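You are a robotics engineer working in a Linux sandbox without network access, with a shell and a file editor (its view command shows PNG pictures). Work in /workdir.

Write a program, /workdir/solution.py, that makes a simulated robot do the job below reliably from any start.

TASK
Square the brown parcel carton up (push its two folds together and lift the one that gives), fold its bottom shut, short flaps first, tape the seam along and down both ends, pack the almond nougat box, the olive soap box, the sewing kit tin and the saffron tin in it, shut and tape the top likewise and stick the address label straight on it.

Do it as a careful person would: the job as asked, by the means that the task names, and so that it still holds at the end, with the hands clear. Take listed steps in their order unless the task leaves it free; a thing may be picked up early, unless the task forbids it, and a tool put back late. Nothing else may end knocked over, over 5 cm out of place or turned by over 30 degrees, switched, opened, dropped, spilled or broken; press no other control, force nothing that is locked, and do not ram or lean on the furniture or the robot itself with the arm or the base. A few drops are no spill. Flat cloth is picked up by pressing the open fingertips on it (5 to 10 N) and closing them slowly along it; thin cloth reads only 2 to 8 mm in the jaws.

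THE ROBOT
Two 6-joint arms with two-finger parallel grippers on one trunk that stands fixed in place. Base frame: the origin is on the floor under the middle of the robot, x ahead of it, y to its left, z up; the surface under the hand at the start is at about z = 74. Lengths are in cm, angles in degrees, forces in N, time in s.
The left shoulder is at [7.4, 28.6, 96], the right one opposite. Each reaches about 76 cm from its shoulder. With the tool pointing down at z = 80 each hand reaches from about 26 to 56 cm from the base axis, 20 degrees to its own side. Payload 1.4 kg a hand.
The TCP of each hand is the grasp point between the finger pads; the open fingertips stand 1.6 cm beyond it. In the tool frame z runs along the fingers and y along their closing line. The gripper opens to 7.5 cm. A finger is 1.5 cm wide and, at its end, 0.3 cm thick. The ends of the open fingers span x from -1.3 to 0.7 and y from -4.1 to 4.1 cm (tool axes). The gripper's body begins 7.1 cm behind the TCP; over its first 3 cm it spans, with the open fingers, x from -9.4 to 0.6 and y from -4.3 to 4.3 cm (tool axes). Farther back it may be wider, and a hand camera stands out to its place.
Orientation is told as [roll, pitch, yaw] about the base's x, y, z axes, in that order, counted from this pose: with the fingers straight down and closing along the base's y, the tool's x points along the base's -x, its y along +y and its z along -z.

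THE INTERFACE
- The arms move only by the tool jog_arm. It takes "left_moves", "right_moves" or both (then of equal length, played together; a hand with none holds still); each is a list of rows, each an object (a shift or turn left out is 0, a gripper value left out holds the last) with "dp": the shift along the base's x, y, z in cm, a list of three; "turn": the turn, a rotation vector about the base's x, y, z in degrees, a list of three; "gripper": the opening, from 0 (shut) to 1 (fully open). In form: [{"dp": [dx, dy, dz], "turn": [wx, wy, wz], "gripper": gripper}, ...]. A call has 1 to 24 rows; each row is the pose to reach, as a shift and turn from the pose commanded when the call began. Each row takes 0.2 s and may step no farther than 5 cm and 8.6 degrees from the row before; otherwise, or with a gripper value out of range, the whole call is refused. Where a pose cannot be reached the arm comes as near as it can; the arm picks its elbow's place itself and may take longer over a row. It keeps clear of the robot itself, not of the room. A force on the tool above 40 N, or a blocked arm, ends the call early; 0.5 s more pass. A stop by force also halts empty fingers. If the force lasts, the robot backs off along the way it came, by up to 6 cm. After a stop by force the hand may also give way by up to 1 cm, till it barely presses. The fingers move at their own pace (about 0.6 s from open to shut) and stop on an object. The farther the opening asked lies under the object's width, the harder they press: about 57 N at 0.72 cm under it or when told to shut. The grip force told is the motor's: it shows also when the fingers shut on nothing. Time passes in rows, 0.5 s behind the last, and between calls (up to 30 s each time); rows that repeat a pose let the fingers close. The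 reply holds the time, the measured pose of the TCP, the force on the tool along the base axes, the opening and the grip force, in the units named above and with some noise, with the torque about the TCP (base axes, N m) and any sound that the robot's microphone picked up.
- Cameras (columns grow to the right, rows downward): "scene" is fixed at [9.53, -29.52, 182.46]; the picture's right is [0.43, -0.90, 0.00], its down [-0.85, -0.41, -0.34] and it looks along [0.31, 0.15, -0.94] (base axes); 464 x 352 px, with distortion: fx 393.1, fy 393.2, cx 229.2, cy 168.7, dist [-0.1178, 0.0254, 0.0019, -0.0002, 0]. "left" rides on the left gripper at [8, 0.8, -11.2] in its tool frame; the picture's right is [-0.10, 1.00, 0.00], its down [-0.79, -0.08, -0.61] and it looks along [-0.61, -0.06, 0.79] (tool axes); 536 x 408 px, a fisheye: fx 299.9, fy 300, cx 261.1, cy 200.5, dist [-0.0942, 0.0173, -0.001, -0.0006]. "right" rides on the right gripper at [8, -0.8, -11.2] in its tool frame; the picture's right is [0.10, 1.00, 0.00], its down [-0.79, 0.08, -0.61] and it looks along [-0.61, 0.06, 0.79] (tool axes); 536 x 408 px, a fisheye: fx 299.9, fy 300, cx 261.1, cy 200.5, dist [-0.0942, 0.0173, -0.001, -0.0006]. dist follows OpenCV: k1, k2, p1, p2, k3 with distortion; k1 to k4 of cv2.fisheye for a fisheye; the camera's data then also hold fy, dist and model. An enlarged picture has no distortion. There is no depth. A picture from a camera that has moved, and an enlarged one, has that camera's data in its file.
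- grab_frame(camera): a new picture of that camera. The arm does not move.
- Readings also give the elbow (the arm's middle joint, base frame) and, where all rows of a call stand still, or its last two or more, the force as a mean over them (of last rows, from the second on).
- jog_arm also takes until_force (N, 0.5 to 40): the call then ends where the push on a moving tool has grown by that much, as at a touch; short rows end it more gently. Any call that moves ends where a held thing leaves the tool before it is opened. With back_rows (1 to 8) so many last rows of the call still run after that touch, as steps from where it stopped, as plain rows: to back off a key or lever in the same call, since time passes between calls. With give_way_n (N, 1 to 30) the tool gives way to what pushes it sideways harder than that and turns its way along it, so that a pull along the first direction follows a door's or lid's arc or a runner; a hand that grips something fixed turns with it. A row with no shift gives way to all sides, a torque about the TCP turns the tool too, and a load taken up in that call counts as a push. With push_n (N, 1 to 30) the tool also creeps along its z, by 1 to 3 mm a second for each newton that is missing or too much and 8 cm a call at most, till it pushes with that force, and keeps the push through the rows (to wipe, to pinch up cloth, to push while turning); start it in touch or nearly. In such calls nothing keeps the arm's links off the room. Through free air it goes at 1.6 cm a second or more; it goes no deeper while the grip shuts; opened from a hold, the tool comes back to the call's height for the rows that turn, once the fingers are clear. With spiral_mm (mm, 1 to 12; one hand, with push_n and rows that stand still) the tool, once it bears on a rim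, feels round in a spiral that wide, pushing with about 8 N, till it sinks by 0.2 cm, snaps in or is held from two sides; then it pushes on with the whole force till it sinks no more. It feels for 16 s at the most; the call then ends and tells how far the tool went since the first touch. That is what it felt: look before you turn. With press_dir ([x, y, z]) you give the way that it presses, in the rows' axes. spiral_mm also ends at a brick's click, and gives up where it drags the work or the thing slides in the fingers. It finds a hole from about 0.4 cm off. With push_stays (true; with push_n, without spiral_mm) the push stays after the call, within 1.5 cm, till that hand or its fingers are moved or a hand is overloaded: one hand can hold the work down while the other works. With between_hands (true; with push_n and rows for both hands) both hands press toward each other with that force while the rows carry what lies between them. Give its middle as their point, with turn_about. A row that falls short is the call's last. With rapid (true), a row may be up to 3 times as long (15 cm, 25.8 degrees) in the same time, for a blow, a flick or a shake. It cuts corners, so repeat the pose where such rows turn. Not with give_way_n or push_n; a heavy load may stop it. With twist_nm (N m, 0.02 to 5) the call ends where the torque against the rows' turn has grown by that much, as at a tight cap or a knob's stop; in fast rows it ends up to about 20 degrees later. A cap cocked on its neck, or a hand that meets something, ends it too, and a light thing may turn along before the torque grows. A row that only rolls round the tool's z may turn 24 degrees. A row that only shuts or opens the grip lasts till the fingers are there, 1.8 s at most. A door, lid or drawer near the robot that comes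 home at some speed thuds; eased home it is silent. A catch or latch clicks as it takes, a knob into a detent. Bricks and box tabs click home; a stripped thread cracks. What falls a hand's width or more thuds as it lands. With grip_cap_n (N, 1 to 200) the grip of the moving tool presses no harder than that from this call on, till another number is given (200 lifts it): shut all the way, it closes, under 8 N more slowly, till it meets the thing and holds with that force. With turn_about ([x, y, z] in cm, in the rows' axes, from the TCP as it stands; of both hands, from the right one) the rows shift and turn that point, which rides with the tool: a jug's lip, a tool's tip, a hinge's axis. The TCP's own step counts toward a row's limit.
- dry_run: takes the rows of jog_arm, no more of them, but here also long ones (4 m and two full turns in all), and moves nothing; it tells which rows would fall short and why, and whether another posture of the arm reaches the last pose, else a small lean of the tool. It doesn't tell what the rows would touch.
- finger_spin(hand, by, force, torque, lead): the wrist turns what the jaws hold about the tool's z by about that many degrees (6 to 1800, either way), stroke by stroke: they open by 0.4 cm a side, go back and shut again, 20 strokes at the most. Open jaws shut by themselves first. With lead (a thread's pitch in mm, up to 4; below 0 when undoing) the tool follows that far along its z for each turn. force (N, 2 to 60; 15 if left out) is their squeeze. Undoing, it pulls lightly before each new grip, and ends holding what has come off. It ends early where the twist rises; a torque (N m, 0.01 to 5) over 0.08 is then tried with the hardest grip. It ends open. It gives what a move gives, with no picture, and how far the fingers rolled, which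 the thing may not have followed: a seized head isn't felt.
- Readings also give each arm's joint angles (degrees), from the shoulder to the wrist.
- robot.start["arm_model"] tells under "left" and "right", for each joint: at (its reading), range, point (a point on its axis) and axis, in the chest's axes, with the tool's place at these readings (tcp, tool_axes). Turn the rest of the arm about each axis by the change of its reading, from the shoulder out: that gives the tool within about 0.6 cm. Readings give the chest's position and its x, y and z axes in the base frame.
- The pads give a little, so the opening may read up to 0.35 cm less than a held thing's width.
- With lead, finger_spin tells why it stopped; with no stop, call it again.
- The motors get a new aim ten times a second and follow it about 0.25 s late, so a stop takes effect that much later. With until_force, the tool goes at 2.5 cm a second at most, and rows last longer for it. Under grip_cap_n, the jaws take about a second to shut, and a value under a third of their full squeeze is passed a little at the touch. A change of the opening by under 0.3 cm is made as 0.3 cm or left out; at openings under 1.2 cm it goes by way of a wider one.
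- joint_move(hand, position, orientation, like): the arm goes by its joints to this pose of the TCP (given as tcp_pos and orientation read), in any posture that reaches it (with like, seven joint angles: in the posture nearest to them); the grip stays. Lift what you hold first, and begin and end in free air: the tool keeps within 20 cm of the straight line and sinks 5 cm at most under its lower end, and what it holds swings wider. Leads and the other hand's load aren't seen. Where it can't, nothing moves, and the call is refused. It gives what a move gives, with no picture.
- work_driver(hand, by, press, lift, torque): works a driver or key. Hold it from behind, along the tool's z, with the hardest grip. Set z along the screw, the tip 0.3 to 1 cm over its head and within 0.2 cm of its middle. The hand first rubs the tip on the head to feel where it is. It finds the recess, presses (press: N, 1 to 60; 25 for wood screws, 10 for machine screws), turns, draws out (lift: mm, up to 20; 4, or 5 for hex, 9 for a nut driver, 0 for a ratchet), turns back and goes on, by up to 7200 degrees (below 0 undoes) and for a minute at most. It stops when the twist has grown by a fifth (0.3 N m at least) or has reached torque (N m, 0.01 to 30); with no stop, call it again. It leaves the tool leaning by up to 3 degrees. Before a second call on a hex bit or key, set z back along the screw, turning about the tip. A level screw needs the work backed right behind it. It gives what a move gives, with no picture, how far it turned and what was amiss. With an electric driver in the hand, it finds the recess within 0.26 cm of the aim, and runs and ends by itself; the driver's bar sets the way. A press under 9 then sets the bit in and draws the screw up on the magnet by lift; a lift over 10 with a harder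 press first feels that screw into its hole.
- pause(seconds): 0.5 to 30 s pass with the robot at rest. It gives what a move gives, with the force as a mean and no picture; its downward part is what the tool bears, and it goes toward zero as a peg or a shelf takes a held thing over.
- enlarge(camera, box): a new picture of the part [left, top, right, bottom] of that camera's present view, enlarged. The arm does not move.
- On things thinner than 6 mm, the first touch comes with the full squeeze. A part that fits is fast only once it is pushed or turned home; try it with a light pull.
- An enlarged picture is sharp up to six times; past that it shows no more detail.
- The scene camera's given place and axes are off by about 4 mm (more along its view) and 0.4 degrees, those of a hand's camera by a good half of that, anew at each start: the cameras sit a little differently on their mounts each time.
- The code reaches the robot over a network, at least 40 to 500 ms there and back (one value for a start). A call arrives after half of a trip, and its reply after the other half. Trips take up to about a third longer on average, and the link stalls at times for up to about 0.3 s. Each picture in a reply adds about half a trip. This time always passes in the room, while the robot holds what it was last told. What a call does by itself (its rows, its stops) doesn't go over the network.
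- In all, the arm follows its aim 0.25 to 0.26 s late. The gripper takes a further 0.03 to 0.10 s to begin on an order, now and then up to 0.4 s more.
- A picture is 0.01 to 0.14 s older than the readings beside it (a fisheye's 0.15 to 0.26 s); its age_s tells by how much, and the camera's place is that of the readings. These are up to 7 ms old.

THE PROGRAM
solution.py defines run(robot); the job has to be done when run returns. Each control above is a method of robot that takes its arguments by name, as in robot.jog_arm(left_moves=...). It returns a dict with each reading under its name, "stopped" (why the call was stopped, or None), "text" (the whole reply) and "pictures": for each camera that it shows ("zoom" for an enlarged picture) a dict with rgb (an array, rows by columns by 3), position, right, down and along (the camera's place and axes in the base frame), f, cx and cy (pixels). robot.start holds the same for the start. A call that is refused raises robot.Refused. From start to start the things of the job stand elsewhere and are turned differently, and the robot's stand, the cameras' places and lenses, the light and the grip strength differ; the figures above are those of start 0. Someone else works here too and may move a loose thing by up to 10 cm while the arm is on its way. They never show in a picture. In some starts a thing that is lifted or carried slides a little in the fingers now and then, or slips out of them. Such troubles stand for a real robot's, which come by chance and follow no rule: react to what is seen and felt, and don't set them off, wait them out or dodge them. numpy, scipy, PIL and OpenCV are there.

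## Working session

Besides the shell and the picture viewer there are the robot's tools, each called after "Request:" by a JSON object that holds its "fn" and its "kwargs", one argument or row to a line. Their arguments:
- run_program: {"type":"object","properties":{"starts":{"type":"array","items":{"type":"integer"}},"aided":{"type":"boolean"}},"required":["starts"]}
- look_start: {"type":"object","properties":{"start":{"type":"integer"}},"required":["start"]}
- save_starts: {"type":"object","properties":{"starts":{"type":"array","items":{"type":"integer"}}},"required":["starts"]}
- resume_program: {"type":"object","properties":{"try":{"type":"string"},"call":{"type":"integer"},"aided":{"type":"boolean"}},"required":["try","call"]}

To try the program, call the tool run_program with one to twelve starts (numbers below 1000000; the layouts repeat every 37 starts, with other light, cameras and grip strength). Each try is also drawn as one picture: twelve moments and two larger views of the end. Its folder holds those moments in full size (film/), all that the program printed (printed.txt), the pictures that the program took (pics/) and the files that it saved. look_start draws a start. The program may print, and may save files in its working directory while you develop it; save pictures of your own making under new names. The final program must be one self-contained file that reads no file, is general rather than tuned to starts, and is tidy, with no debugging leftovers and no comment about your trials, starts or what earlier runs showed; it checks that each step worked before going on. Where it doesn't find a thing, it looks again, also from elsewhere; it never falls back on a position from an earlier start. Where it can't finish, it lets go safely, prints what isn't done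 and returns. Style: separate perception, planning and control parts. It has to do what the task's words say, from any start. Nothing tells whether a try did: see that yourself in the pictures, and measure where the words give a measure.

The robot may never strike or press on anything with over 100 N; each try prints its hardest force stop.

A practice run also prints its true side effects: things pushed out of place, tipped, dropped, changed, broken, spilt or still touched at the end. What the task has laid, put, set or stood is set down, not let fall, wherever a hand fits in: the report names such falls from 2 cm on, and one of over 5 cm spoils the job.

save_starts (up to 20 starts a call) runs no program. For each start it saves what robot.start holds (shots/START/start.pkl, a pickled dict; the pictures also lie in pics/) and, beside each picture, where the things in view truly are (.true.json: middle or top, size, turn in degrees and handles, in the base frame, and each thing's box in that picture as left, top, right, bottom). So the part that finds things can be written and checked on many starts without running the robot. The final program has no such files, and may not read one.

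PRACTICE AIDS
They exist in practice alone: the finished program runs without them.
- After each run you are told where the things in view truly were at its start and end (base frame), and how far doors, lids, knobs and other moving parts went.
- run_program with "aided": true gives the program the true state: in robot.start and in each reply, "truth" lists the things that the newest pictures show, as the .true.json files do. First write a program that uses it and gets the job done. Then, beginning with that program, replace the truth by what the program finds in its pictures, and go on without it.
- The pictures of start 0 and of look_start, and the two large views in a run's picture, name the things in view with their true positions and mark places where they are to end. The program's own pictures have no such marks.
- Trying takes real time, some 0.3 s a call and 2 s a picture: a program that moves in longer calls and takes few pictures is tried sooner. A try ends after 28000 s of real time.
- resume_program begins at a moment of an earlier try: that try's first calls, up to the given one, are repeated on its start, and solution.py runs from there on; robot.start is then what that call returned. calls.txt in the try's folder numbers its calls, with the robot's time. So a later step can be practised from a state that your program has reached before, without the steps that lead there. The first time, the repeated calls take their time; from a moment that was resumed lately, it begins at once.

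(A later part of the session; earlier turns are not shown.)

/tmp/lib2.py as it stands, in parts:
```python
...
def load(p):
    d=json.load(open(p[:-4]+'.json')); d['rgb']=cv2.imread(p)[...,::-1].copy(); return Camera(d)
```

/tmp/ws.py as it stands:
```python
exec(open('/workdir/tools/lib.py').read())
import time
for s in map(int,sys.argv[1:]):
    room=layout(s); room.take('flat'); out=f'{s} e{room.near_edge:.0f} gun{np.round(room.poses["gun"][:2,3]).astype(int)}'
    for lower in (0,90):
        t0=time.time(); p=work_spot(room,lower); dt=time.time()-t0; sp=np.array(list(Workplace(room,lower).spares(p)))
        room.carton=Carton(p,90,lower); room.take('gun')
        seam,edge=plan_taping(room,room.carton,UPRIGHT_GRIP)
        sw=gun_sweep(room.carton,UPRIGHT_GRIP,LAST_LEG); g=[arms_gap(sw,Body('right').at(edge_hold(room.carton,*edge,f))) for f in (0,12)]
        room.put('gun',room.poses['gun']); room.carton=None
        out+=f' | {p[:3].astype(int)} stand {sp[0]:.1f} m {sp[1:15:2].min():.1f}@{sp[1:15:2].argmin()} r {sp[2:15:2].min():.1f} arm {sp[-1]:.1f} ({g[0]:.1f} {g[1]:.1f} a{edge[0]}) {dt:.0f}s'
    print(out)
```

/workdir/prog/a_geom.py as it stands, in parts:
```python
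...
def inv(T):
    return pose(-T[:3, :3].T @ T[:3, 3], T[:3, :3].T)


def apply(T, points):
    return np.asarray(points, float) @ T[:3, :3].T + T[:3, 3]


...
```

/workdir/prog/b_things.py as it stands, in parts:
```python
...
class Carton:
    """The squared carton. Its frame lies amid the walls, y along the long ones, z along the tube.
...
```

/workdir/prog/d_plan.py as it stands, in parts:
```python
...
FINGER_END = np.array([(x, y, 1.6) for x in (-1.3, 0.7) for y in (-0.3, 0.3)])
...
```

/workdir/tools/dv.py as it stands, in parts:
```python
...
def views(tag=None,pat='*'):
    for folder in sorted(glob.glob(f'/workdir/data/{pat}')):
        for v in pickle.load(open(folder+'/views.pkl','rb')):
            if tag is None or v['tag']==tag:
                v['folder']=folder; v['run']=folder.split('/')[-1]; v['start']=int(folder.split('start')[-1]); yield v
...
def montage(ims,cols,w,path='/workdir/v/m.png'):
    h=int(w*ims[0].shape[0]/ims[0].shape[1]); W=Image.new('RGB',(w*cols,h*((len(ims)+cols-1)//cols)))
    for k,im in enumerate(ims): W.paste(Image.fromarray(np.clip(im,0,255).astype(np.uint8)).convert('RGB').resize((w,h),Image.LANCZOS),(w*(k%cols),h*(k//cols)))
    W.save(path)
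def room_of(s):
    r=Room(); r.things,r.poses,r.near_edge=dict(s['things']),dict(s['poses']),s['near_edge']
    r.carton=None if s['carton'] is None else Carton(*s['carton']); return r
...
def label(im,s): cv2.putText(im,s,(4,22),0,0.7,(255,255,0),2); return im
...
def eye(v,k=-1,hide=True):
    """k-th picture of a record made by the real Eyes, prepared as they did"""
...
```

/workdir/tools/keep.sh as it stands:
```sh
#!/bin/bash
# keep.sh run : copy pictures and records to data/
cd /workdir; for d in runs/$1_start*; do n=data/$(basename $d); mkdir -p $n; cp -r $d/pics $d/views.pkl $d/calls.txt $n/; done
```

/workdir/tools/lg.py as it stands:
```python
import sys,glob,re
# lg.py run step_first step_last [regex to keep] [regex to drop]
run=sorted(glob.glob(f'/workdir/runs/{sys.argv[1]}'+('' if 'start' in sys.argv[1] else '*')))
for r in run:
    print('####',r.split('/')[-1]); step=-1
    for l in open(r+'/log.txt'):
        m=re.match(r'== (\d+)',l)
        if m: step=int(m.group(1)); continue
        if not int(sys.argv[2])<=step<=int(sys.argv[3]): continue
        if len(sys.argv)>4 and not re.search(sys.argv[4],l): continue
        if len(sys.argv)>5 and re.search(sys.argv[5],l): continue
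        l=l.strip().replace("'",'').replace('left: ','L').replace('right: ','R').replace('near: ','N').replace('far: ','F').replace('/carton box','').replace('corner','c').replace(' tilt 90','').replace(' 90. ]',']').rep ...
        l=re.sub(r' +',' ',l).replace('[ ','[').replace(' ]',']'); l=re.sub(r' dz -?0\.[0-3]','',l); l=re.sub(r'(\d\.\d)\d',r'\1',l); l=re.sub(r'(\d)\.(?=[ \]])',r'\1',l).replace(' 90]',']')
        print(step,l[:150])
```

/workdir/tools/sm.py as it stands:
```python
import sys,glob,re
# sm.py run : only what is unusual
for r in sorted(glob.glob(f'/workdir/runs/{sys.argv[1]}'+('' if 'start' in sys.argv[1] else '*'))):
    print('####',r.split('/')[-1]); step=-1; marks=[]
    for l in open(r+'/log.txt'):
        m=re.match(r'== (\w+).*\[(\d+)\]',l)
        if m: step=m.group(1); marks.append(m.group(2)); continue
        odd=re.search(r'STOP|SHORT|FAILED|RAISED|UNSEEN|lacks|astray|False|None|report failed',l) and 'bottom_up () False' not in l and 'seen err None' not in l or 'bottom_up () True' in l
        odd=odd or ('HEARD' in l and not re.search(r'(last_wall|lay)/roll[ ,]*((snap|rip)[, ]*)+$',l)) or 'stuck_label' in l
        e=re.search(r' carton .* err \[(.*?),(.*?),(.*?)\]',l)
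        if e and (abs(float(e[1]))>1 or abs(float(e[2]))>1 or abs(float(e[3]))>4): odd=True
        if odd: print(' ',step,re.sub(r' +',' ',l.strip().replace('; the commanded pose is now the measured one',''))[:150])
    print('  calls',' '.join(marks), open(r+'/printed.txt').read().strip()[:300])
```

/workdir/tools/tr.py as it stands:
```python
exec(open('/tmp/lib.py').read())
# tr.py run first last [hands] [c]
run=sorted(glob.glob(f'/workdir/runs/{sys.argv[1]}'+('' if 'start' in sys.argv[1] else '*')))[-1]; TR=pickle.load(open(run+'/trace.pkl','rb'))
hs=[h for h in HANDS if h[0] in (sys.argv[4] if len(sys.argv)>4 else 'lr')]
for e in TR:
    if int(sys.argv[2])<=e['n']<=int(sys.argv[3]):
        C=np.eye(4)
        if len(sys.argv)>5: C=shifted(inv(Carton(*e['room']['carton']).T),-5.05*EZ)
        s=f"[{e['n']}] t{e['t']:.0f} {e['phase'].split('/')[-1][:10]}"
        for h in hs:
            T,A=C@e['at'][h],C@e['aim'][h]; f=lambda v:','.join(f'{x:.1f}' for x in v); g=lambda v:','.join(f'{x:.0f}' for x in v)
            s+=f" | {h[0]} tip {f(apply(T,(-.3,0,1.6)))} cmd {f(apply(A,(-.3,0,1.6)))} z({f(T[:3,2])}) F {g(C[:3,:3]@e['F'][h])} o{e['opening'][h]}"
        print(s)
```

```bash
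cd /workdir; tools/keep.sh 143 >/dev/null 2>&1; python3 tools/sm.py 143
```

```text
#### 143_start11
  1 [85] carton square_up [43.2, -7.4, 0.0, 0.0] moved [0.0, 2.1, -0.8] err [-0.1, 1.4, -1.1] corner 82/93.6 tilt 0 dz -0.0 {'left': 0, 'right': 0, 'far':
  7 [276] close_look kit UNSEEN
  9 SHORT 348 fold_top/twist_in right row 14 (row 14: the arm would meet the robot's body; short by 0.7 cm and 5.0 degrees)
  10 [423] taped () False
  11 [521] stuck_label [-5.0, 0.2, 5.8] -2 true [-4.8, 0.3, 5.1] -1 tilt 0
  calls 1 61 92 167 229 249 261 272 283 295 364 489 521 
#### 143_start29
  6 [258] packed False [('nougat', [-4.6, 1.8, -3.4], 0), ('soap', [4.1, 1.5, -3.1], 3)]
  6 [262] astray ('olive soap box',) False
  7 [266] close_look kit UNSEEN
  9 SHORT 346 fold_top/twist_in right row 3 (row 3: the arm would meet the robot's body; short by 0.5 cm and 3.0 degrees)
  9 SHORT 349 fold_top/twist_in right row 1 (row 1: the arm would meet the robot's body; short by 2.5 cm and 4.0 degrees)
  9 SHORT 378 slide/travel right row 22 (row 22: the arm would meet the robot's body; short by 0.4 cm and 1.0 degrees)
  10 SHORT 419 line_up/roll left row 2 (row 2: the arm would meet the other arm; short by 1.4 cm and 0.0 degrees)
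  10 SHORT 420 line_up/roll left row 1 (row 1: the arm would meet the other arm; short by 1.1 cm and 2.0 degrees)
  10 SHORT 421 line_up/roll left row 1 (row 1: the arm would meet the other arm; short by 1.5 cm and 2.0 degrees)
  10 SHORT 422 lay/roll left row 1 (row 1: the arm would meet the other arm; short by 1.0 cm and 1.0 degrees)
  10 SHORT 423 withdraw/roll left row 1 (row 1: the arm would meet the other arm; short by 1.8 cm and 3.0 degrees)
  10 HEARD 424 withdraw/roll snap
  10 [445] taped () False
  10 STOP 513 tape_seam/return_gun stopped in row 18 (left hand): the held thing left the tool
  11 [556] stuck_label [-4.1, -0.0, 5.8] 0 true [-14.3, 35.9, 23.1] 1 tilt 90
  calls 1 60 77 151 212 233 245 262 282 294 384 524 556 Taping broke off: the tape gun has left the seam
#### 143_start36
  6 [254] packed False [('nougat', [-4.5, 1.8, -3.4], 0), ('soap', [3.7, 1.3, -3.1], 3)]
  6 [258] astray ('olive soap box',) False
  9 SHORT 330 fold_top/twist_in right row 4 (row 4: the arm would meet the other arm; short by 1.6 cm and 0.0 degrees)
  11 [449] stuck_label [-5.3, 0.1, 5.8] -0 true [-5.2, 0.4, 5.1] 0 tilt 0
  calls 1 55 72 146 207 228 241 258 269 280 354 416 449 
#### 143_start41
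  2 SHORT 112 travel/true_up left row 1 (row 1: joint 4 at its end (1 is at the shoulder); short by 0.8 cm and 2.0 degrees)
  3 STOP 183 tape_seam/take_gun stopped in row 24 (left hand): the arm was blocked
  3 STOP 200 withdraw/roll stopped in row 3 (left hand): the arm was blocked
  3 STOP 205 return_gun/travel stopped in row 24 (left hand): the arm was blocked
  3 STOP 206 travel/true_up stopped in row 4 (left hand): the arm was blocked
  3 [225] taped () False
  3 SHORT 288 line_up/roll left row 1 (row 1: the arm would meet the robot's body; short by 0.3 cm and 0.0 degrees)
  3 SHORT 289 line_up/roll left row 1 (row 1: the arm would meet the robot's body; short by 0.7 cm and 1.0 degrees)
  3 SHORT 290 lay/roll left row 1 (row 1: the arm would meet the robot's body; short by 0.8 cm and 2.0 degrees)
  3 [308] taped () False
  3 SHORT 360 lay/roll left row 2 (row 2: the arm would meet the robot's body; short by 1.2 cm and 4.0 degrees)
  3 [382] taped () False
  3 FAILED 387 Failure('the tape does not cover the seam') tape_seam:2562 < run:2850
  calls 1 59 77 176 Taping broke off: the tape gun has left the seam
FAILED tape the bottom Failure('the tape does not cover the seam')
```

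```bash
cd /workdir; export OMP_NUM_THREADS=1 OPENBLAS_NUM_THREADS=1; python3 tools/lg.py 143_start29 11 11; python3 tools/tr.py 143_start29 530 556 | cut -c1-220; ls runs/143_start29/pics | tail -12
```

```text
#### 143_start29
11 [530] carton turn_parcel [39.0,-8.2,-2.4,90.0] moved [1.2,0.3,-7.4] err [-0.6,-0.3,-1.9] c 90/87.7 dz -0.5 {L90} {}
11 [532] close_look label [37.1,31.9] -2 err [-0.2,0.2,0.0] 0
11 [540] held_label [0.4,-0.3,0.0] [0.0,0.0,1.3]
11 [555] carton stick_label [39.0,-8.2,-2.4,90.0] moved [0.0,0.0,0.0] err [-0.6,-0.3,-1.9] c 90/87.7 dz -0.5 {L90} {}
11 [556] stuck_label [-4.1,-0.0,5.8] 0 true [-14.3,35.9,23.1] 1
11 == done [556] t1587
[531] t1512 travel | l tip 37.8,31.8,90.2 cmd 37.8,31.5,89.7 z(0.1,0.0,-1.0) F -2,-0,0 o4.51 | r tip 18.7,-50.4,105.1 cmd 18.6,-50.9,104.8 z(0.3,-0.4,-0.9) F -0,-1,-0 o0.0
[534] t1520 travel | l tip 28.9,31.3,82.7 cmd 28.9,31.0,82.4 z(0.5,0.7,-0.4) F 0,-1,1 o4.51 | r tip 18.7,-50.4,105.1 cmd 18.6,-50.9,104.8 z(0.3,-0.4,-0.9) F 1,-1,-0 o0.0
[535] t1521 take_label | l tip 32.8,31.2,82.7 cmd 32.9,30.9,82.4 z(0.5,0.7,-0.4) F -1,1,0 o4.51 | r tip 18.7,-50.4,105.1 cmd 18.6,-50.9,104.8 z(0.3,-0.4,-0.9) F 1,0,-0 o0.0
[536] t1523 take_label | l tip 33.1,31.1,83.1 cmd 32.9,30.9,82.4 z(0.5,0.8,-0.4) F -0,-0,1 o0.02 | r tip 18.7,-50.4,105.1 cmd 18.6,-50.9,104.8 z(0.3,-0.4,-0.9) F 1,-0,-1 o0.0
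[537] t1527 take_label | l tip 32.9,31.2,93.6 cmd 32.9,30.9,93.4 z(0.5,0.7,-0.4) F -0,-1,-1 o0.02 | r tip 18.7,-50.4,105.1 cmd 18.6,-50.9,104.8 z(0.3,-0.4,-0.9) F 1,-1,-0 o0.0
[538] t1532 travel | l tip 34.2,-6.0,95.3 cmd 33.9,-6.6,95.2 z(0.7,-0.5,-0.4) F 0,-1,0 o0.02 | r tip 18.7,-50.4,105.1 cmd 18.6,-50.9,104.8 z(0.3,-0.4,-0.9) F 0,0,0 o0.0
[539] t1533 true_up | l tip 33.7,-6.8,95.2 cmd 33.9,-6.6,95.2 z(0.7,-0.5,-0.4) F -0,2,0 o0.02 | r tip 18.7,-50.4,105.1 cmd 18.6,-50.9,104.8 z(0.3,-0.4,-0.9) F 0,-1,-1 o0.0
[541] t1538 travel | l tip 33.7,-6.8,95.3 cmd 33.9,-6.6,95.2 z(0.7,-0.5,-0.4) F -1,1,0 o0.02 | r tip 35.5,-16.4,91.8 cmd 35.4,-16.6,91.4 z(0.1,0.5,-0.9) F 0,-0,0 o0.0
[542] t1543 stick_labe | l tip 33.4,-3.9,86.8 cmd 33.8,-3.5,86.4 z(0.7,-0.5,-0.4) F -1,-1,1 o0.02 | r tip 35.4,-16.4,91.8 cmd 35.4,-16.6,91.4 z(0.1,0.5,-0.9) F 0,-0,1 o0.0
[543] t1546 stick_labe | l tip 33.4,-3.9,86.7 cmd 33.8,-3.5,86.4 z(0.7,-0.5,-0.4) F -0,-0,1 o0.02 | r tip 35.0,-11.6,84.7 cmd 34.8,-12.2,83.9 z(0.1,0.4,-0.9) F 1,0,2 o0.0
[544] t1547 stick_labe | l tip 33.5,-3.9,86.8 cmd 33.8,-3.5,86.4 z(0.7,-0.6,-0.4) F -0,0,2 o0.83 | r tip 35.0,-11.6,84.7 cmd 34.8,-12.2,83.9 z(0.1,0.4,-0.9) F 1,1,0 o0.0
[545] t1551 stick_labe | l tip 33.8,3.0,91.7 cmd 34.1,3.5,91.4 z(0.7,-0.5,-0.4) F -0,-1,-0 o0.83 | r tip 34.9,-11.6,84.6 cmd 34.8,-12.2,83.9 z(0.1,0.4,-0.9) F 0,1,2 o0.0
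[547] t1558 travel | l tip 24.8,28.7,106.7 cmd 25.1,29.0,106.8 z(0.5,0.0,-0.9) F 0,-0,-2 o0.83 | r tip 34.9,-11.7,84.6 cmd 34.8,-12.2,83.9 z(0.1,0.4,-0.9) F -0,0,2 o0.0
[552] t1581 stick_labe | l tip 24.8,28.7,106.8 cmd 25.1,29.0,106.8 z(0.5,0.0,-0.9) F 0,1,-1 o0.83 | r tip 33.2,-3.2,87.4 cmd 33.3,-3.3,87.4 z(0.1,0.5,-0.9) F 2,2,-1 o0.0
[554] t1587 travel | l tip 24.8,28.7,106.8 cmd 25.1,29.0,106.8 z(0.5,0.0,-0.9) F 0,0,-1 o0.83 | r tip 18.8,-50.6,104.9 cmd 18.6,-50.9,104.8 z(0.3,-0.4,-0.9) F 0,-0,1 o0.0
582_zoom.json
582_zoom.png
588_zoom.json
588_zoom.png
590_left.json
590_left.png
598_zoom.json
598_zoom.png
614_zoom.json
614_zoom.png
615_zoom.json
615_zoom.png
```

View /workdir/runs/143_start29/film.png

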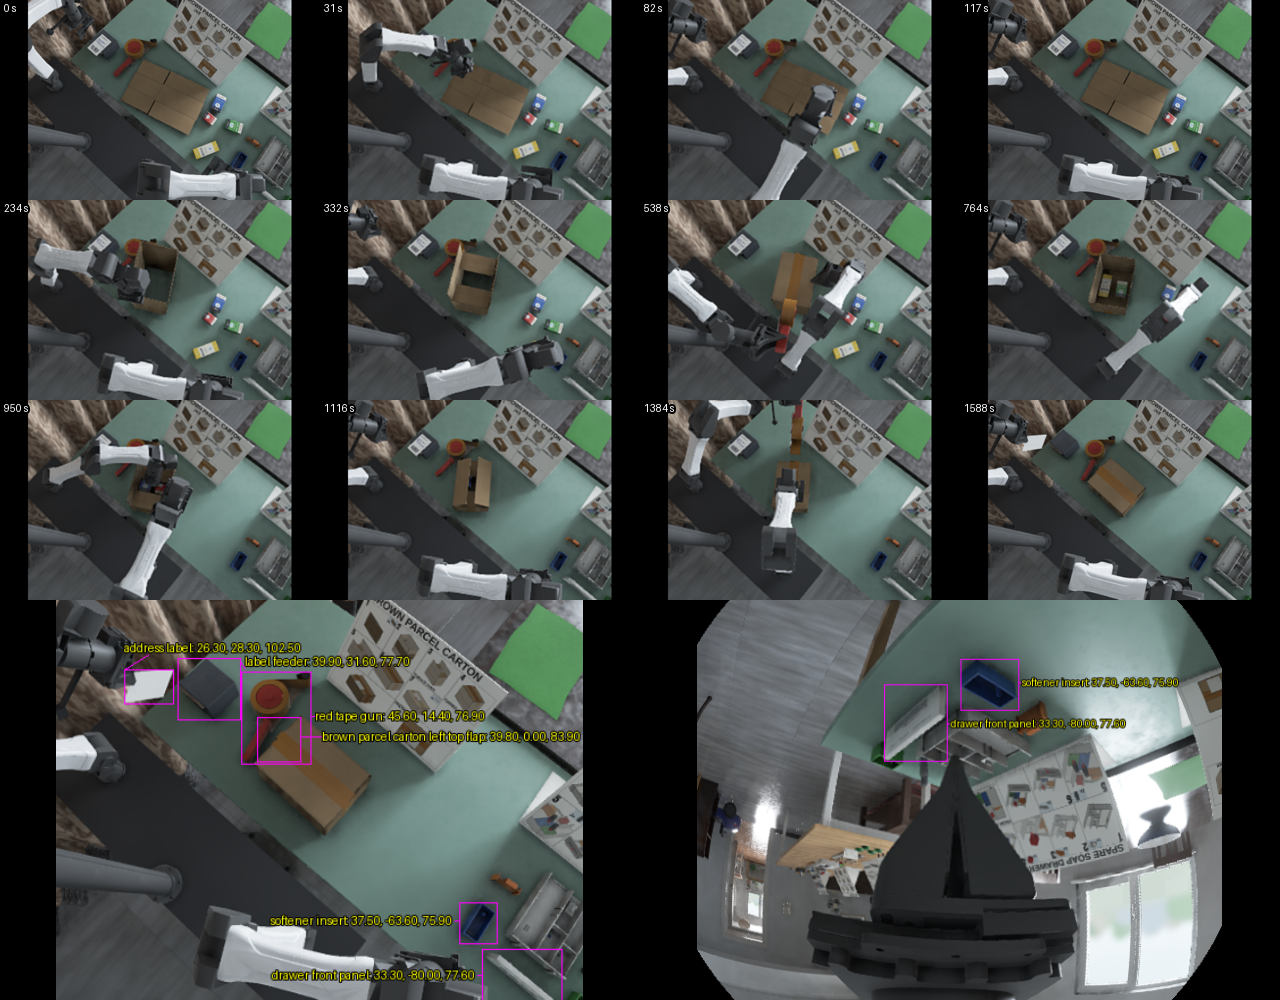

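```bash
cd /workdir; export OMP_NUM_THREADS=1 OPENBLAS_NUM_THREADS=1; sed -n 420,549p prog/c_see.py | grep -n -A28 "def find_held_label"; cat > /tmp/a.py <<'EOF'
exec(open('/workdir/tools/dv.py').read())
ims=[]
for v in views('held_label','14*'):
    cam=eye(v); t=v['truth'].get('address label',{}); tip=apply(v['at']['left'],(-.3,0,1.6)); C=room_of(v['room']).carton
    print(v['run'],'centre-tip',np.round(np.array(t.get('centre'))-tip,1),t.get('tilt'),t.get('yaw'),t.get('size'),'z',np.round(v['at']['left'][:3,2],2),'y',np.round(v['at']['left'][:3,1],2),v['opening']['left'])
    ims.append(label(cam.rgb.copy(),v['run']))
montage(ims,3,420)
EOF
python3 /tmp/a.py
```

```text
117:def find_held_label(camera, near):
118-    """The shift and turn of a drooping label from the level pose that its pinched end was thought to have.
119-
120-    Also the share of it in sight, and how well that stands out."""
121-    plan = Plan(camera, pose(near[:3, 3] - 2 * EZ), 14, 0.12)
122-    evidence, pinch = plan.evidence(grey=1.0, blue=0.5), apply(near, (1.5 - LABEL[0] / 2, 0, 0))
123-
124-    def shape(values):
125-        droop = turn_about(pinch, near[:3, 1], 32 + values[3])
126-        return apply(shifted(turn_about(pinch, EZ, values[2]), (*values[:2], 0)) @ droop @ near, LOOKS["label"].parts)
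127-
128-    spreads = vec(1.5, 1.5, 6, 12)
129-    values = home_in(lambda values: plan.score(shape(values), [evidence], 0.3) - 0.5 * np.sum((values / spreads) ** 2), spreads, 12)
130-    return shifted(turn_about(pinch, EZ, values[2]), (*values[:2], 0)), *plan.match(shape(values), evidence)
142_start1 centre-tip [ 0.3 -3.7 -3.2] 43 179.0 [7.6, 11.4, 0.0] z [ 0.31 -0.83 -0.47] y [ 0.01  0.5  -0.87] 0.0
142_start52 centre-tip [ 0.5 -2.9 -2.9] 44 -174.0 [7.6, 11.4, 0.0] z [-0.01 -0.86 -0.51] y [ 0.01  0.51 -0.86] 0.03
142_start8 centre-tip [ 0.9 -3.1 -3.3] 43 -175.0 [7.6, 11.4, 0.0] z [ 0.75 -0.49 -0.44] y [ 0.18 -0.49  0.85] 0.04
143_start11 centre-tip [ 0.8 -3.3 -3.4] 44 -173.0 [7.6, 11.4, 0.0] z [ 0.76 -0.48 -0.43] y [ 0.18 -0.49  0.85] 0.03
143_start29 centre-tip [ 0.5 -3.3 -3.2] 44 -178.0 [7.6, 11.4, 0.0] z [ 0.73 -0.53 -0.44] y [ 0.14 -0.5   0.85] 0.02
143_start36 centre-tip [ 0.6 -3.4 -3.3] 44 -177.0 [7.6, 11.4, 0.0] z [ 0.73 -0.52 -0.44] y [ 0.15 -0.5   0.85] 0.04
```

View /workdir/v/m.png

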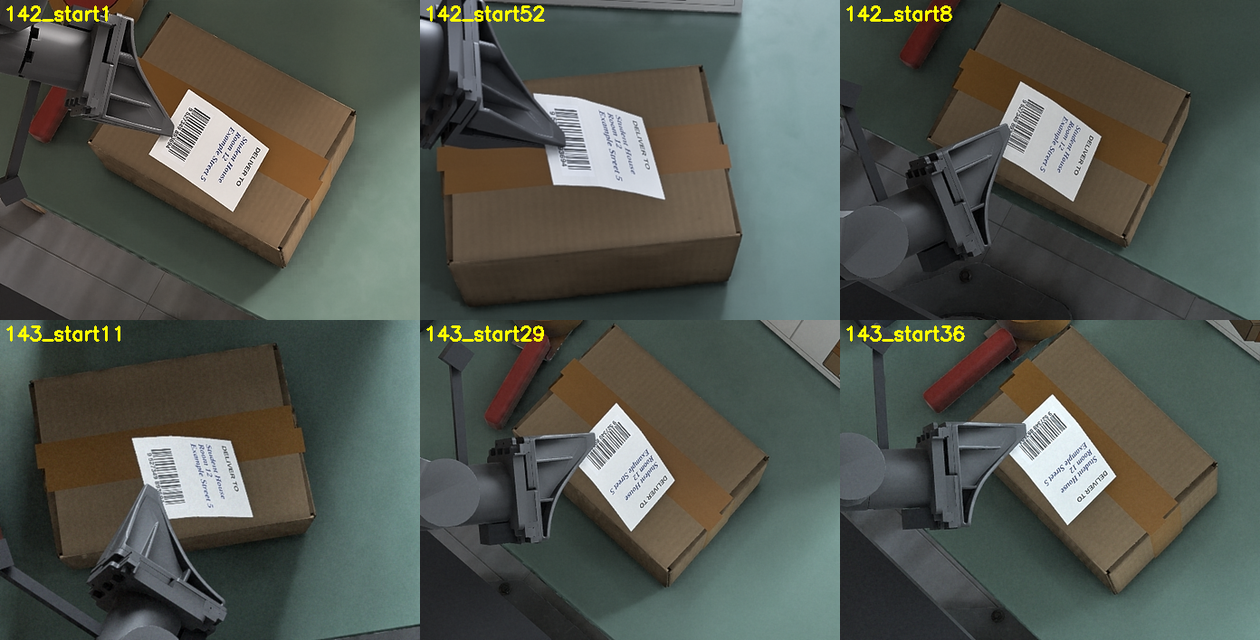

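```bash
cd /workdir; export OMP_NUM_THREADS=1 OPENBLAS_NUM_THREADS=1; cat > /tmp/a.py <<'EOF'
exec(open('/tmp/lib.py').read())
for run in sorted(glob.glob('/workdir/runs/1[34][0-9]_start*')):
    try: TR=pickle.load(open(run+'/trace.pkl','rb'))
    except Exception: continue
    P=[e for e in TR if e['phase'].endswith('stick_label')]
    if len(P)<3: continue
    tip=lambda T: apply(T,(-.3,0,1.6)); low=lambda T: apply(T,FINGER_END)[:,2].min()
    e=P[1]; C=inv(Carton(*e['room']['carton']).T)
    print(run.split('/')[-1],'left',np.round(apply(C,tip(P[0]['at']['left']))-(0,0,5.4),1),'right',np.round(apply(C,tip(e['at']['right']))[:2],1),'low',round(low(e['at']['right']),1),'cmd',round(low(e['aim']['right']),1),[p['F']['right'].round().tolist() for p in P[1:4]],e['at']['right'][:3,2].round(1), P[3]['heard'][-1:])
EOF
python3 /tmp/a.py
```

```text
130_start0 left [ 2.7 34.9 -2.2] right [-26.6 -54.6] low 104.0 cmd 104.3 [[0.0, -0.0, 0.0], [-0.0, 0.0, 1.0], [-2.0, -0.0, -1.0]] [ 0.3 -0.4 -0.9] []
132_start16 left [-11.9  51.2  -2.5] right [  0.1 -16.9] low 90.9 cmd 90.7 [[1.0, 1.0, 1.0], [0.0, -0.0, 1.0], [0.0, -2.0, 0.0]] [ 0.1  0.5 -0.8] []
132_start2 left [-2.1 47.2 -2.1] right [-26.8 -55. ] low 104.2 cmd 104.3 [[1.0, -1.0, 0.0], [1.0, -1.0, 1.0], [-0.0, -1.0, -0.0]] [ 0.3 -0.4 -0.9] []
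133_start35 left [ 2.2 49.9 -2.1] right [-26.4 -55.4] low 104.4 cmd 104.3 [[0.0, 0.0, -0.0], [1.0, -0.0, -0.0], [-2.0, -1.0, -1.0]] [ 0.3 -0.4 -0.9] ['snap']
133_start44 left [ 1.5 39.4 -2.2] right [-22.6 -54.9] low 103.9 cmd 104.3 [[2.0, -0.0, 0.0], [0.0, 0.0, 0.0], [-2.0, -1.0, 0.0]] [ 0.3 -0.4 -0.9] ['snap']
133_start9 left [ 1.3 41.5 -2.2] right [-27.  -46.2] low 104.4 cmd 104.3 [[-0.0, -1.0, 0.0], [-0.0, -1.0, 1.0], [-2.0, -0.0, -1.0]] [ 0.3 -0.4 -0.9] ['snap']
134_start44 left [-6.4  2.7  1.4] right [-3.6 -3.7] low 84.9 cmd 82.8 [[0.0, -1.0, 5.0], [1.0, 0.0, 3.0], [0.0, 0.0, 5.0]] [ 0.1  0.4 -0.9] ['snap']
138_start35 left [-4.6  3.8  1.6] right [-3.7 -3.8] low 84.4 cmd 82.8 [[-0.0, 0.0, 5.0], [1.0, -0.0, 4.0], [1.0, 0.0, 4.0]] [ 0.1  0.4 -0.9] ['snap']
138_start54 left [-6.5  3.8  1.6] right [-3.9 -3.6] low 84.4 cmd 83.2 [[1.0, 0.0, 5.0], [-0.0, -0.0, 4.0], [1.0, 0.0, 5.0]] [ 0.1  0.4 -0.9] ['snap']
142_start1 left [-4.4  4.7  1.7] right [-3.6 -3.7] low 84.5 cmd 83.1 [[1.0, 1.0, 4.0], [2.0, 0.0, 5.0], [2.0, -0.0, 5.0]] [ 0.1  0.4 -0.9] ['snap']
142_start52 left [-4.1  3.9  1.7] right [-3.7 -3.9] low 84.6 cmd 83.3 [[0.0, -1.0, 5.0], [-0.0, 0.0, 4.0], [0.0, 1.0, 4.0]] [ 0.1  0.4 -0.9] ['snap']
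142_start8 left [-5.9  4.   1.7] right [-3.5 -3.8] low 84.7 cmd 83.4 [[-0.0, -1.0, 4.0], [1.0, -0.0, 4.0], [0.0, 0.0, 4.0]] [ 0.1  0.4 -0.9] ['snap']
143_start11 left [-5.4  4.3  1.7] right [-3.8 -4.1] low 84.5 cmd 83.5 [[0.0, 0.0, 3.0], [1.0, 1.0, 1.0], [0.0, -1.0, 2.0]] [ 0.1  0.4 -0.9] ['snap']
143_start29 left [-5.8  4.   2. ] right [-3.9 -3.7] low 84.4 cmd 83.6 [[1.0, 0.0, 2.0], [1.0, 1.0, 0.0], [0.0, 1.0, 2.0]] [ 0.1  0.4 -0.9] ['snap']
143_start36 left [-6.   4.7  1.7] right [-3.6 -3.7] low 84.3 cmd 83.5 [[0.0, 0.0, 4.0], [0.0, 0.0, 3.0], [0.0, -0.0, 4.0]] [ 0.1  0.5 -0.9] ['snap']
```

```bash
cd /workdir; export OMP_NUM_THREADS=1 OPENBLAS_NUM_THREADS=1; python3 tools/lg.py 143_start41 2 3 "." "close_look|gun_grip|flaps_stay"| cut -c1-130; python3 tools/tr.py 143_start41 186 206 l c| cut -c1-130;  python3 /tmp/ws.py 4 29 11 36 31 8
```

```text
#### 143_start41
2 [90] carton fold_bottom [42.1,-9.7,-55.8,90.0] moved [3.1,-4.7,-0.8] err [0.0,0.0,-1.4] c 91/90 {N1,L0}
2 [101] carton fold_bottom [37.6,-3.5,-54.6,90.0] moved [0.1,0.0,0.0] err [-0.1,-0.2,0.3] c 90/90.7 {N1,L0,R0,F1}
2 [110] carton fold_bottom [37.4,-3.6,-54.0,90.0] moved [-0.2,-0.1,0.6] err [-0.2,-0.2,-0.2] c 90/90.3 {N1,L0,R20,F1}
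2 SHORT 112 travel/true_up left row 1 (row 1: joint 4 at its end (1 is at the shoulder); short by 0.8 cm and 2.0 degrees)
2 [122] carton fold_bottom [35.9,-4.8,-52.2,90.0] moved [-1.4,-1.2,1.8] err [-0.2,-0.2,1.5] c 88/87.3 {N1,L20,R20}
2 [137] carton fold_bottom [35.6,-5.0,-51.3,90.0] moved [-0.4,-0.2,0.9] err [-0.2,-0.1,1.4] c 88/87.7 {N-1,L93,R98}
2 [148] carton fold_bottom [35.4,-5.0,-51.0,90.0] moved [-0.1,0.0,0.3] err [-0.1,-0.1,1.1] c 88/87.9 {N-1,L93,R98,F24}
2 [160] carton fold_bottom [35.7,-5.1,-51.6,90.0] moved [0.2,-0.1,-0.5] err [-0.1,-0.1,0.8] c 88/87.9 {N23,L93,R98,F24}
2 [167] carton settle [38.4,-5.0,-54.6,90.0] moved [-0.5,0.0,0.4] err [-0.1,-0.1,1.0] c 88/87.7 {N23,L93,R98}
2 [176] carton fold_long_flaps [38.4,-5.2,-54.6,90.0] moved [0.0,-0.2,0.0] err [-0.1,-0.2,0.8] c 87/87.8 {N53,L93,R98,F53}
3 STOP 183 tape_seam/take_gun stopped in row 24 (left hand): the arm was blocked; the commanded pose is now the measured one
3 [192] sight_roller read err [-22.0,-3.0,-31.8] seen err None true n 21.9
3 [195] sight_roller read err [-21.6,-22.8,-22.3] seen err None true n 21.6
3 STOP 200 withdraw/roll stopped in row 3 (left hand): the arm was blocked; the commanded pose is now the measured one
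3 STOP 205 return_gun/travel stopped in row 24 (left hand): the arm was blocked; the commanded pose is now the measured one
3 STOP 206 travel/true_up stopped in row 4 (left hand): the arm was blocked; the commanded pose is now the measured one
3 [225] carton tape_seam [40.4,-4.9,-56.6,90.0] moved [2.0,0.3,-2.1] err [-0.1,-0.2,0.5] c 87/88.0 {N53,L93,R98,F53}
3 [225] taped () False
3 [228] find gun [40.9,13.9] -10 err [-1.6,-0.1,0.0] -9
3 [235] carton settle [37.8,-5.9,-57.4,90.0] moved [-0.2,0.1,0.6] err [-0.0,-0.1,0.9] c 87/87.7 {N53,L93,R98,F53}
3 [268] sight_roller read err [0.1,0.3,0.4] seen err [0.1,0.3,-0.2] true n -0.1
3 [271] sight_roller read err [0.2,0.2,0.5] seen err [0.4,-0.0,0.0] true n -0.2
3 [280] sight_roller read err [0.6,-1.1,-0.1] seen err [0.5,-0.4,0.1] true n -0.2
3 [282] sight_roller read err [0.5,-1.0,-0.6] seen err [0.5,0.1,-0.2] true n -0.9
3 [284] sight_roller read err [0.3,-0.7,-1.1] seen err [-0.1,0.3,-0.3] true n -1.1
3 SHORT 288 line_up/roll left row 1 (row 1: the arm would meet the robots body; short by 0.3 cm and 0.0 degrees)
3 SHORT 289 line_up/roll left row 1 (row 1: the arm would meet the robots body; short by 0.7 cm and 1.0 degrees)
3 SHORT 290 lay/roll left row 1 (row 1: the arm would meet the robots body; short by 0.8 cm and 2.0 degrees)
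3 HEARD 291 last_wall/roll snap
3 [308] carton tape_seam [38.5,-6.4,-61.3,90.0] moved [0.8,-0.5,-3.9] err [-0.1,-0.2,0.8] c 88/87.7 {N90,L93,R98,F90}
3 [308] taped () False
3 [311] find gun [41.0,14.5] -5 err [-0.0,0.6,0.0] -2
3 [318] carton settle [37.6,-6.0,-58.8,90.0] moved [-0.4,0.0,-0.8] err [-0.2,-0.2,0.6] c 88/87.7 {N90,L93,R98,F90}
3 [339] sight_roller read err [0.6,0.3,0.5] seen err [0.3,0.3,-0.1] true n -0.6
3 [342] sight_roller read err [0.2,0.2,0.6] seen err [0.3,0.0,-0.0] true n -0.3
3 [351] sight_roller read err [0.5,-0.9,-0.2] seen err [0.4,-0.3,-0.0] true n -0.0
3 [353] sight_roller read err [0.4,-0.7,-0.6] seen err [0.4,0.1,-0.2] true n -0.7
3 [355] sight_roller read err [0.5,-0.6,-0.9] seen err [0.2,0.1,-0.2] true n -1.3
3 SHORT 360 lay/roll left row 2 (row 2: the arm would meet the robots body; short by 1.2 cm and 4.0 degrees)
3 HEARD 361 last_wall/roll snap
3 [378] carton tape_seam [38.1,-6.0,-60.2,90.0] moved [0.5,0.0,-1.5] err [0.0,-0.1,0.9] c 88/87.7 {N90,L93,R98,F90}
3 [382] taped () False
3 [387] find gun [41.3,14.5] -5 err [-0.0,0.6,0.0] -2
3 FAILED 387 Failure(the tape does not cover the seam) tape_seam:2562 < run:2850
[186] t562 travel | l tip 2.0,19.2,31.3 cmd 1.0,18.7,36.3 z(1.0,0.0,0.1) F -0,0,-6 o2.18
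[187] t563 true_up | l tip 1.8,19.3,31.8 cmd 1.0,18.7,36.3 z(1.0,0.0,0.1) F -1,0,-5 o2.18
[189] t574 travel | l tip 1.8,19.3,31.9 cmd 1.0,18.7,36.3 z(1.0,0.0,0.1) F -1,-1,-5 o2.18
[190] t578 tape_seam | l tip 1.8,19.3,31.9 cmd 1.0,18.7,36.3 z(1.0,0.0,0.1) F -1,-0,-4 o2.18
[191] t579 roll | l tip 1.8,19.3,31.9 cmd 1.0,18.7,36.3 z(1.0,0.0,0.1) F -1,-1,-5 o2.18
[193] t583 roll | l tip 1.6,34.4,18.8 cmd 1.5,34.2,22.5 z(1.0,0.1,0.1) F -1,-2,-4 o2.18
[196] t587 roll | l tip 1.4,34.5,11.4 cmd 1.7,34.7,13.5 z(1.0,0.1,0.1) F 0,-0,-2 o2.18
[197] t589 roll | l tip 1.9,31.7,11.1 cmd 2.6,29.8,10.7 z(1.0,0.1,0.1) F 2,4,-1 o2.18
[198] t591 roll | l tip 2.2,28.6,13.1 cmd 2.4,28.0,16.2 z(1.0,0.0,0.0) F 1,2,-4 o2.18
[199] t594 roll | l tip 1.9,18.0,30.1 cmd 1.1,17.3,34.8 z(1.0,0.0,0.1) F -4,-4,-8 o2.18
[200] t596 roll | l tip 1.9,14.1,25.8 cmd 1.6,13.9,29.6 z(1.0,0.0,-0.0) F 0,1,-3 o2.18
[201] t598 withdraw | l tip 1.8,14.2,25.5 cmd 1.6,13.9,29.6 z(1.0,0.0,-0.0) F 1,0,-2 o2.18
[203] t606 travel | l tip 1.8,14.2,25.4 cmd 1.6,13.9,29.6 z(1.0,0.0,-0.0) F 0,-0,-3 o2.18
[204] t608 true_up | l tip 1.9,14.2,25.4 cmd 1.6,13.9,29.6 z(1.0,0.0,-0.0) F 0,0,-2 o2.18
[205] t614 travel | l tip -6.8,23.3,16.4 cmd -6.7,23.5,20.1 z(0.6,0.8,-0.1) F 1,0,-4 o2.18
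[206] t615 true_up | l tip -6.5,23.1,16.1 cmd -6.3,23.3,19.8 z(0.6,0.8,-0.1) F 1,-0,-3 o2.18
4 e17 gun[40 15] | [ 38  -5 -55] stand 0.4 m 0.7@0 r 11.5 arm 0.8 (0.6 0.9 a0) 5s | [ 42   0 -37] stand -1.8 m -0.5@0 r 5.9 arm -1.8 (-1.2 -1.4 a7) 5s
29 e21 gun[46 16] | [ 43  -6 -55] stand 1.2 m 1.4@2 r 2.3 arm 1.2 (-0.5 -0.2 a4) 5s | [ 42  -4 -55] stand 0.0 m -0.2@0 r 5.9 arm 0.4 (1.6 1.3 a7) 7s
11 e21 gun[47 16] | [ 39  -7 -61] stand 1.7 m 1.5@5 r 2.9 arm 2.5 (1.4 1.6 a0) 4s | [ 40  -6 -61] stand 0.8 m 0.9@0 r 5.1 arm 1.2 (1.3 1.3 a0) 7s
36 e21 gun[46 16] | [ 39  -7 -61] stand 1.7 m 1.5@5 r 2.9 arm 2.5 (1.4 1.6 a0) 4s | [ 43  -5 -58] stand 1.0 m 0.9@0 r 3.0 arm 1.0 (1.6 1.6 a7) 5s
31 e27 gun[52 16] | [ 41  -7 -58] stand 0.9 m 1.6@2 r 2.6 arm 0.9 (0.4 0.7 a0) 4s | [ 42  -7 -61] stand 1.4 m 0.6@2 r 1.3 arm 0.6 (1.5 1.5 a7) 6s
8 e31 gun[55 18] | [ 43  -6 -55] stand 1.7 m 1.4@2 r 2.3 arm 1.2 (-0.5 -0.2 a4) 4s | [ 43  -5 -58] stand 1.0 m 1.9@2 r 3.0 arm 1.0 (1.6 1.6 a7) 5s
```

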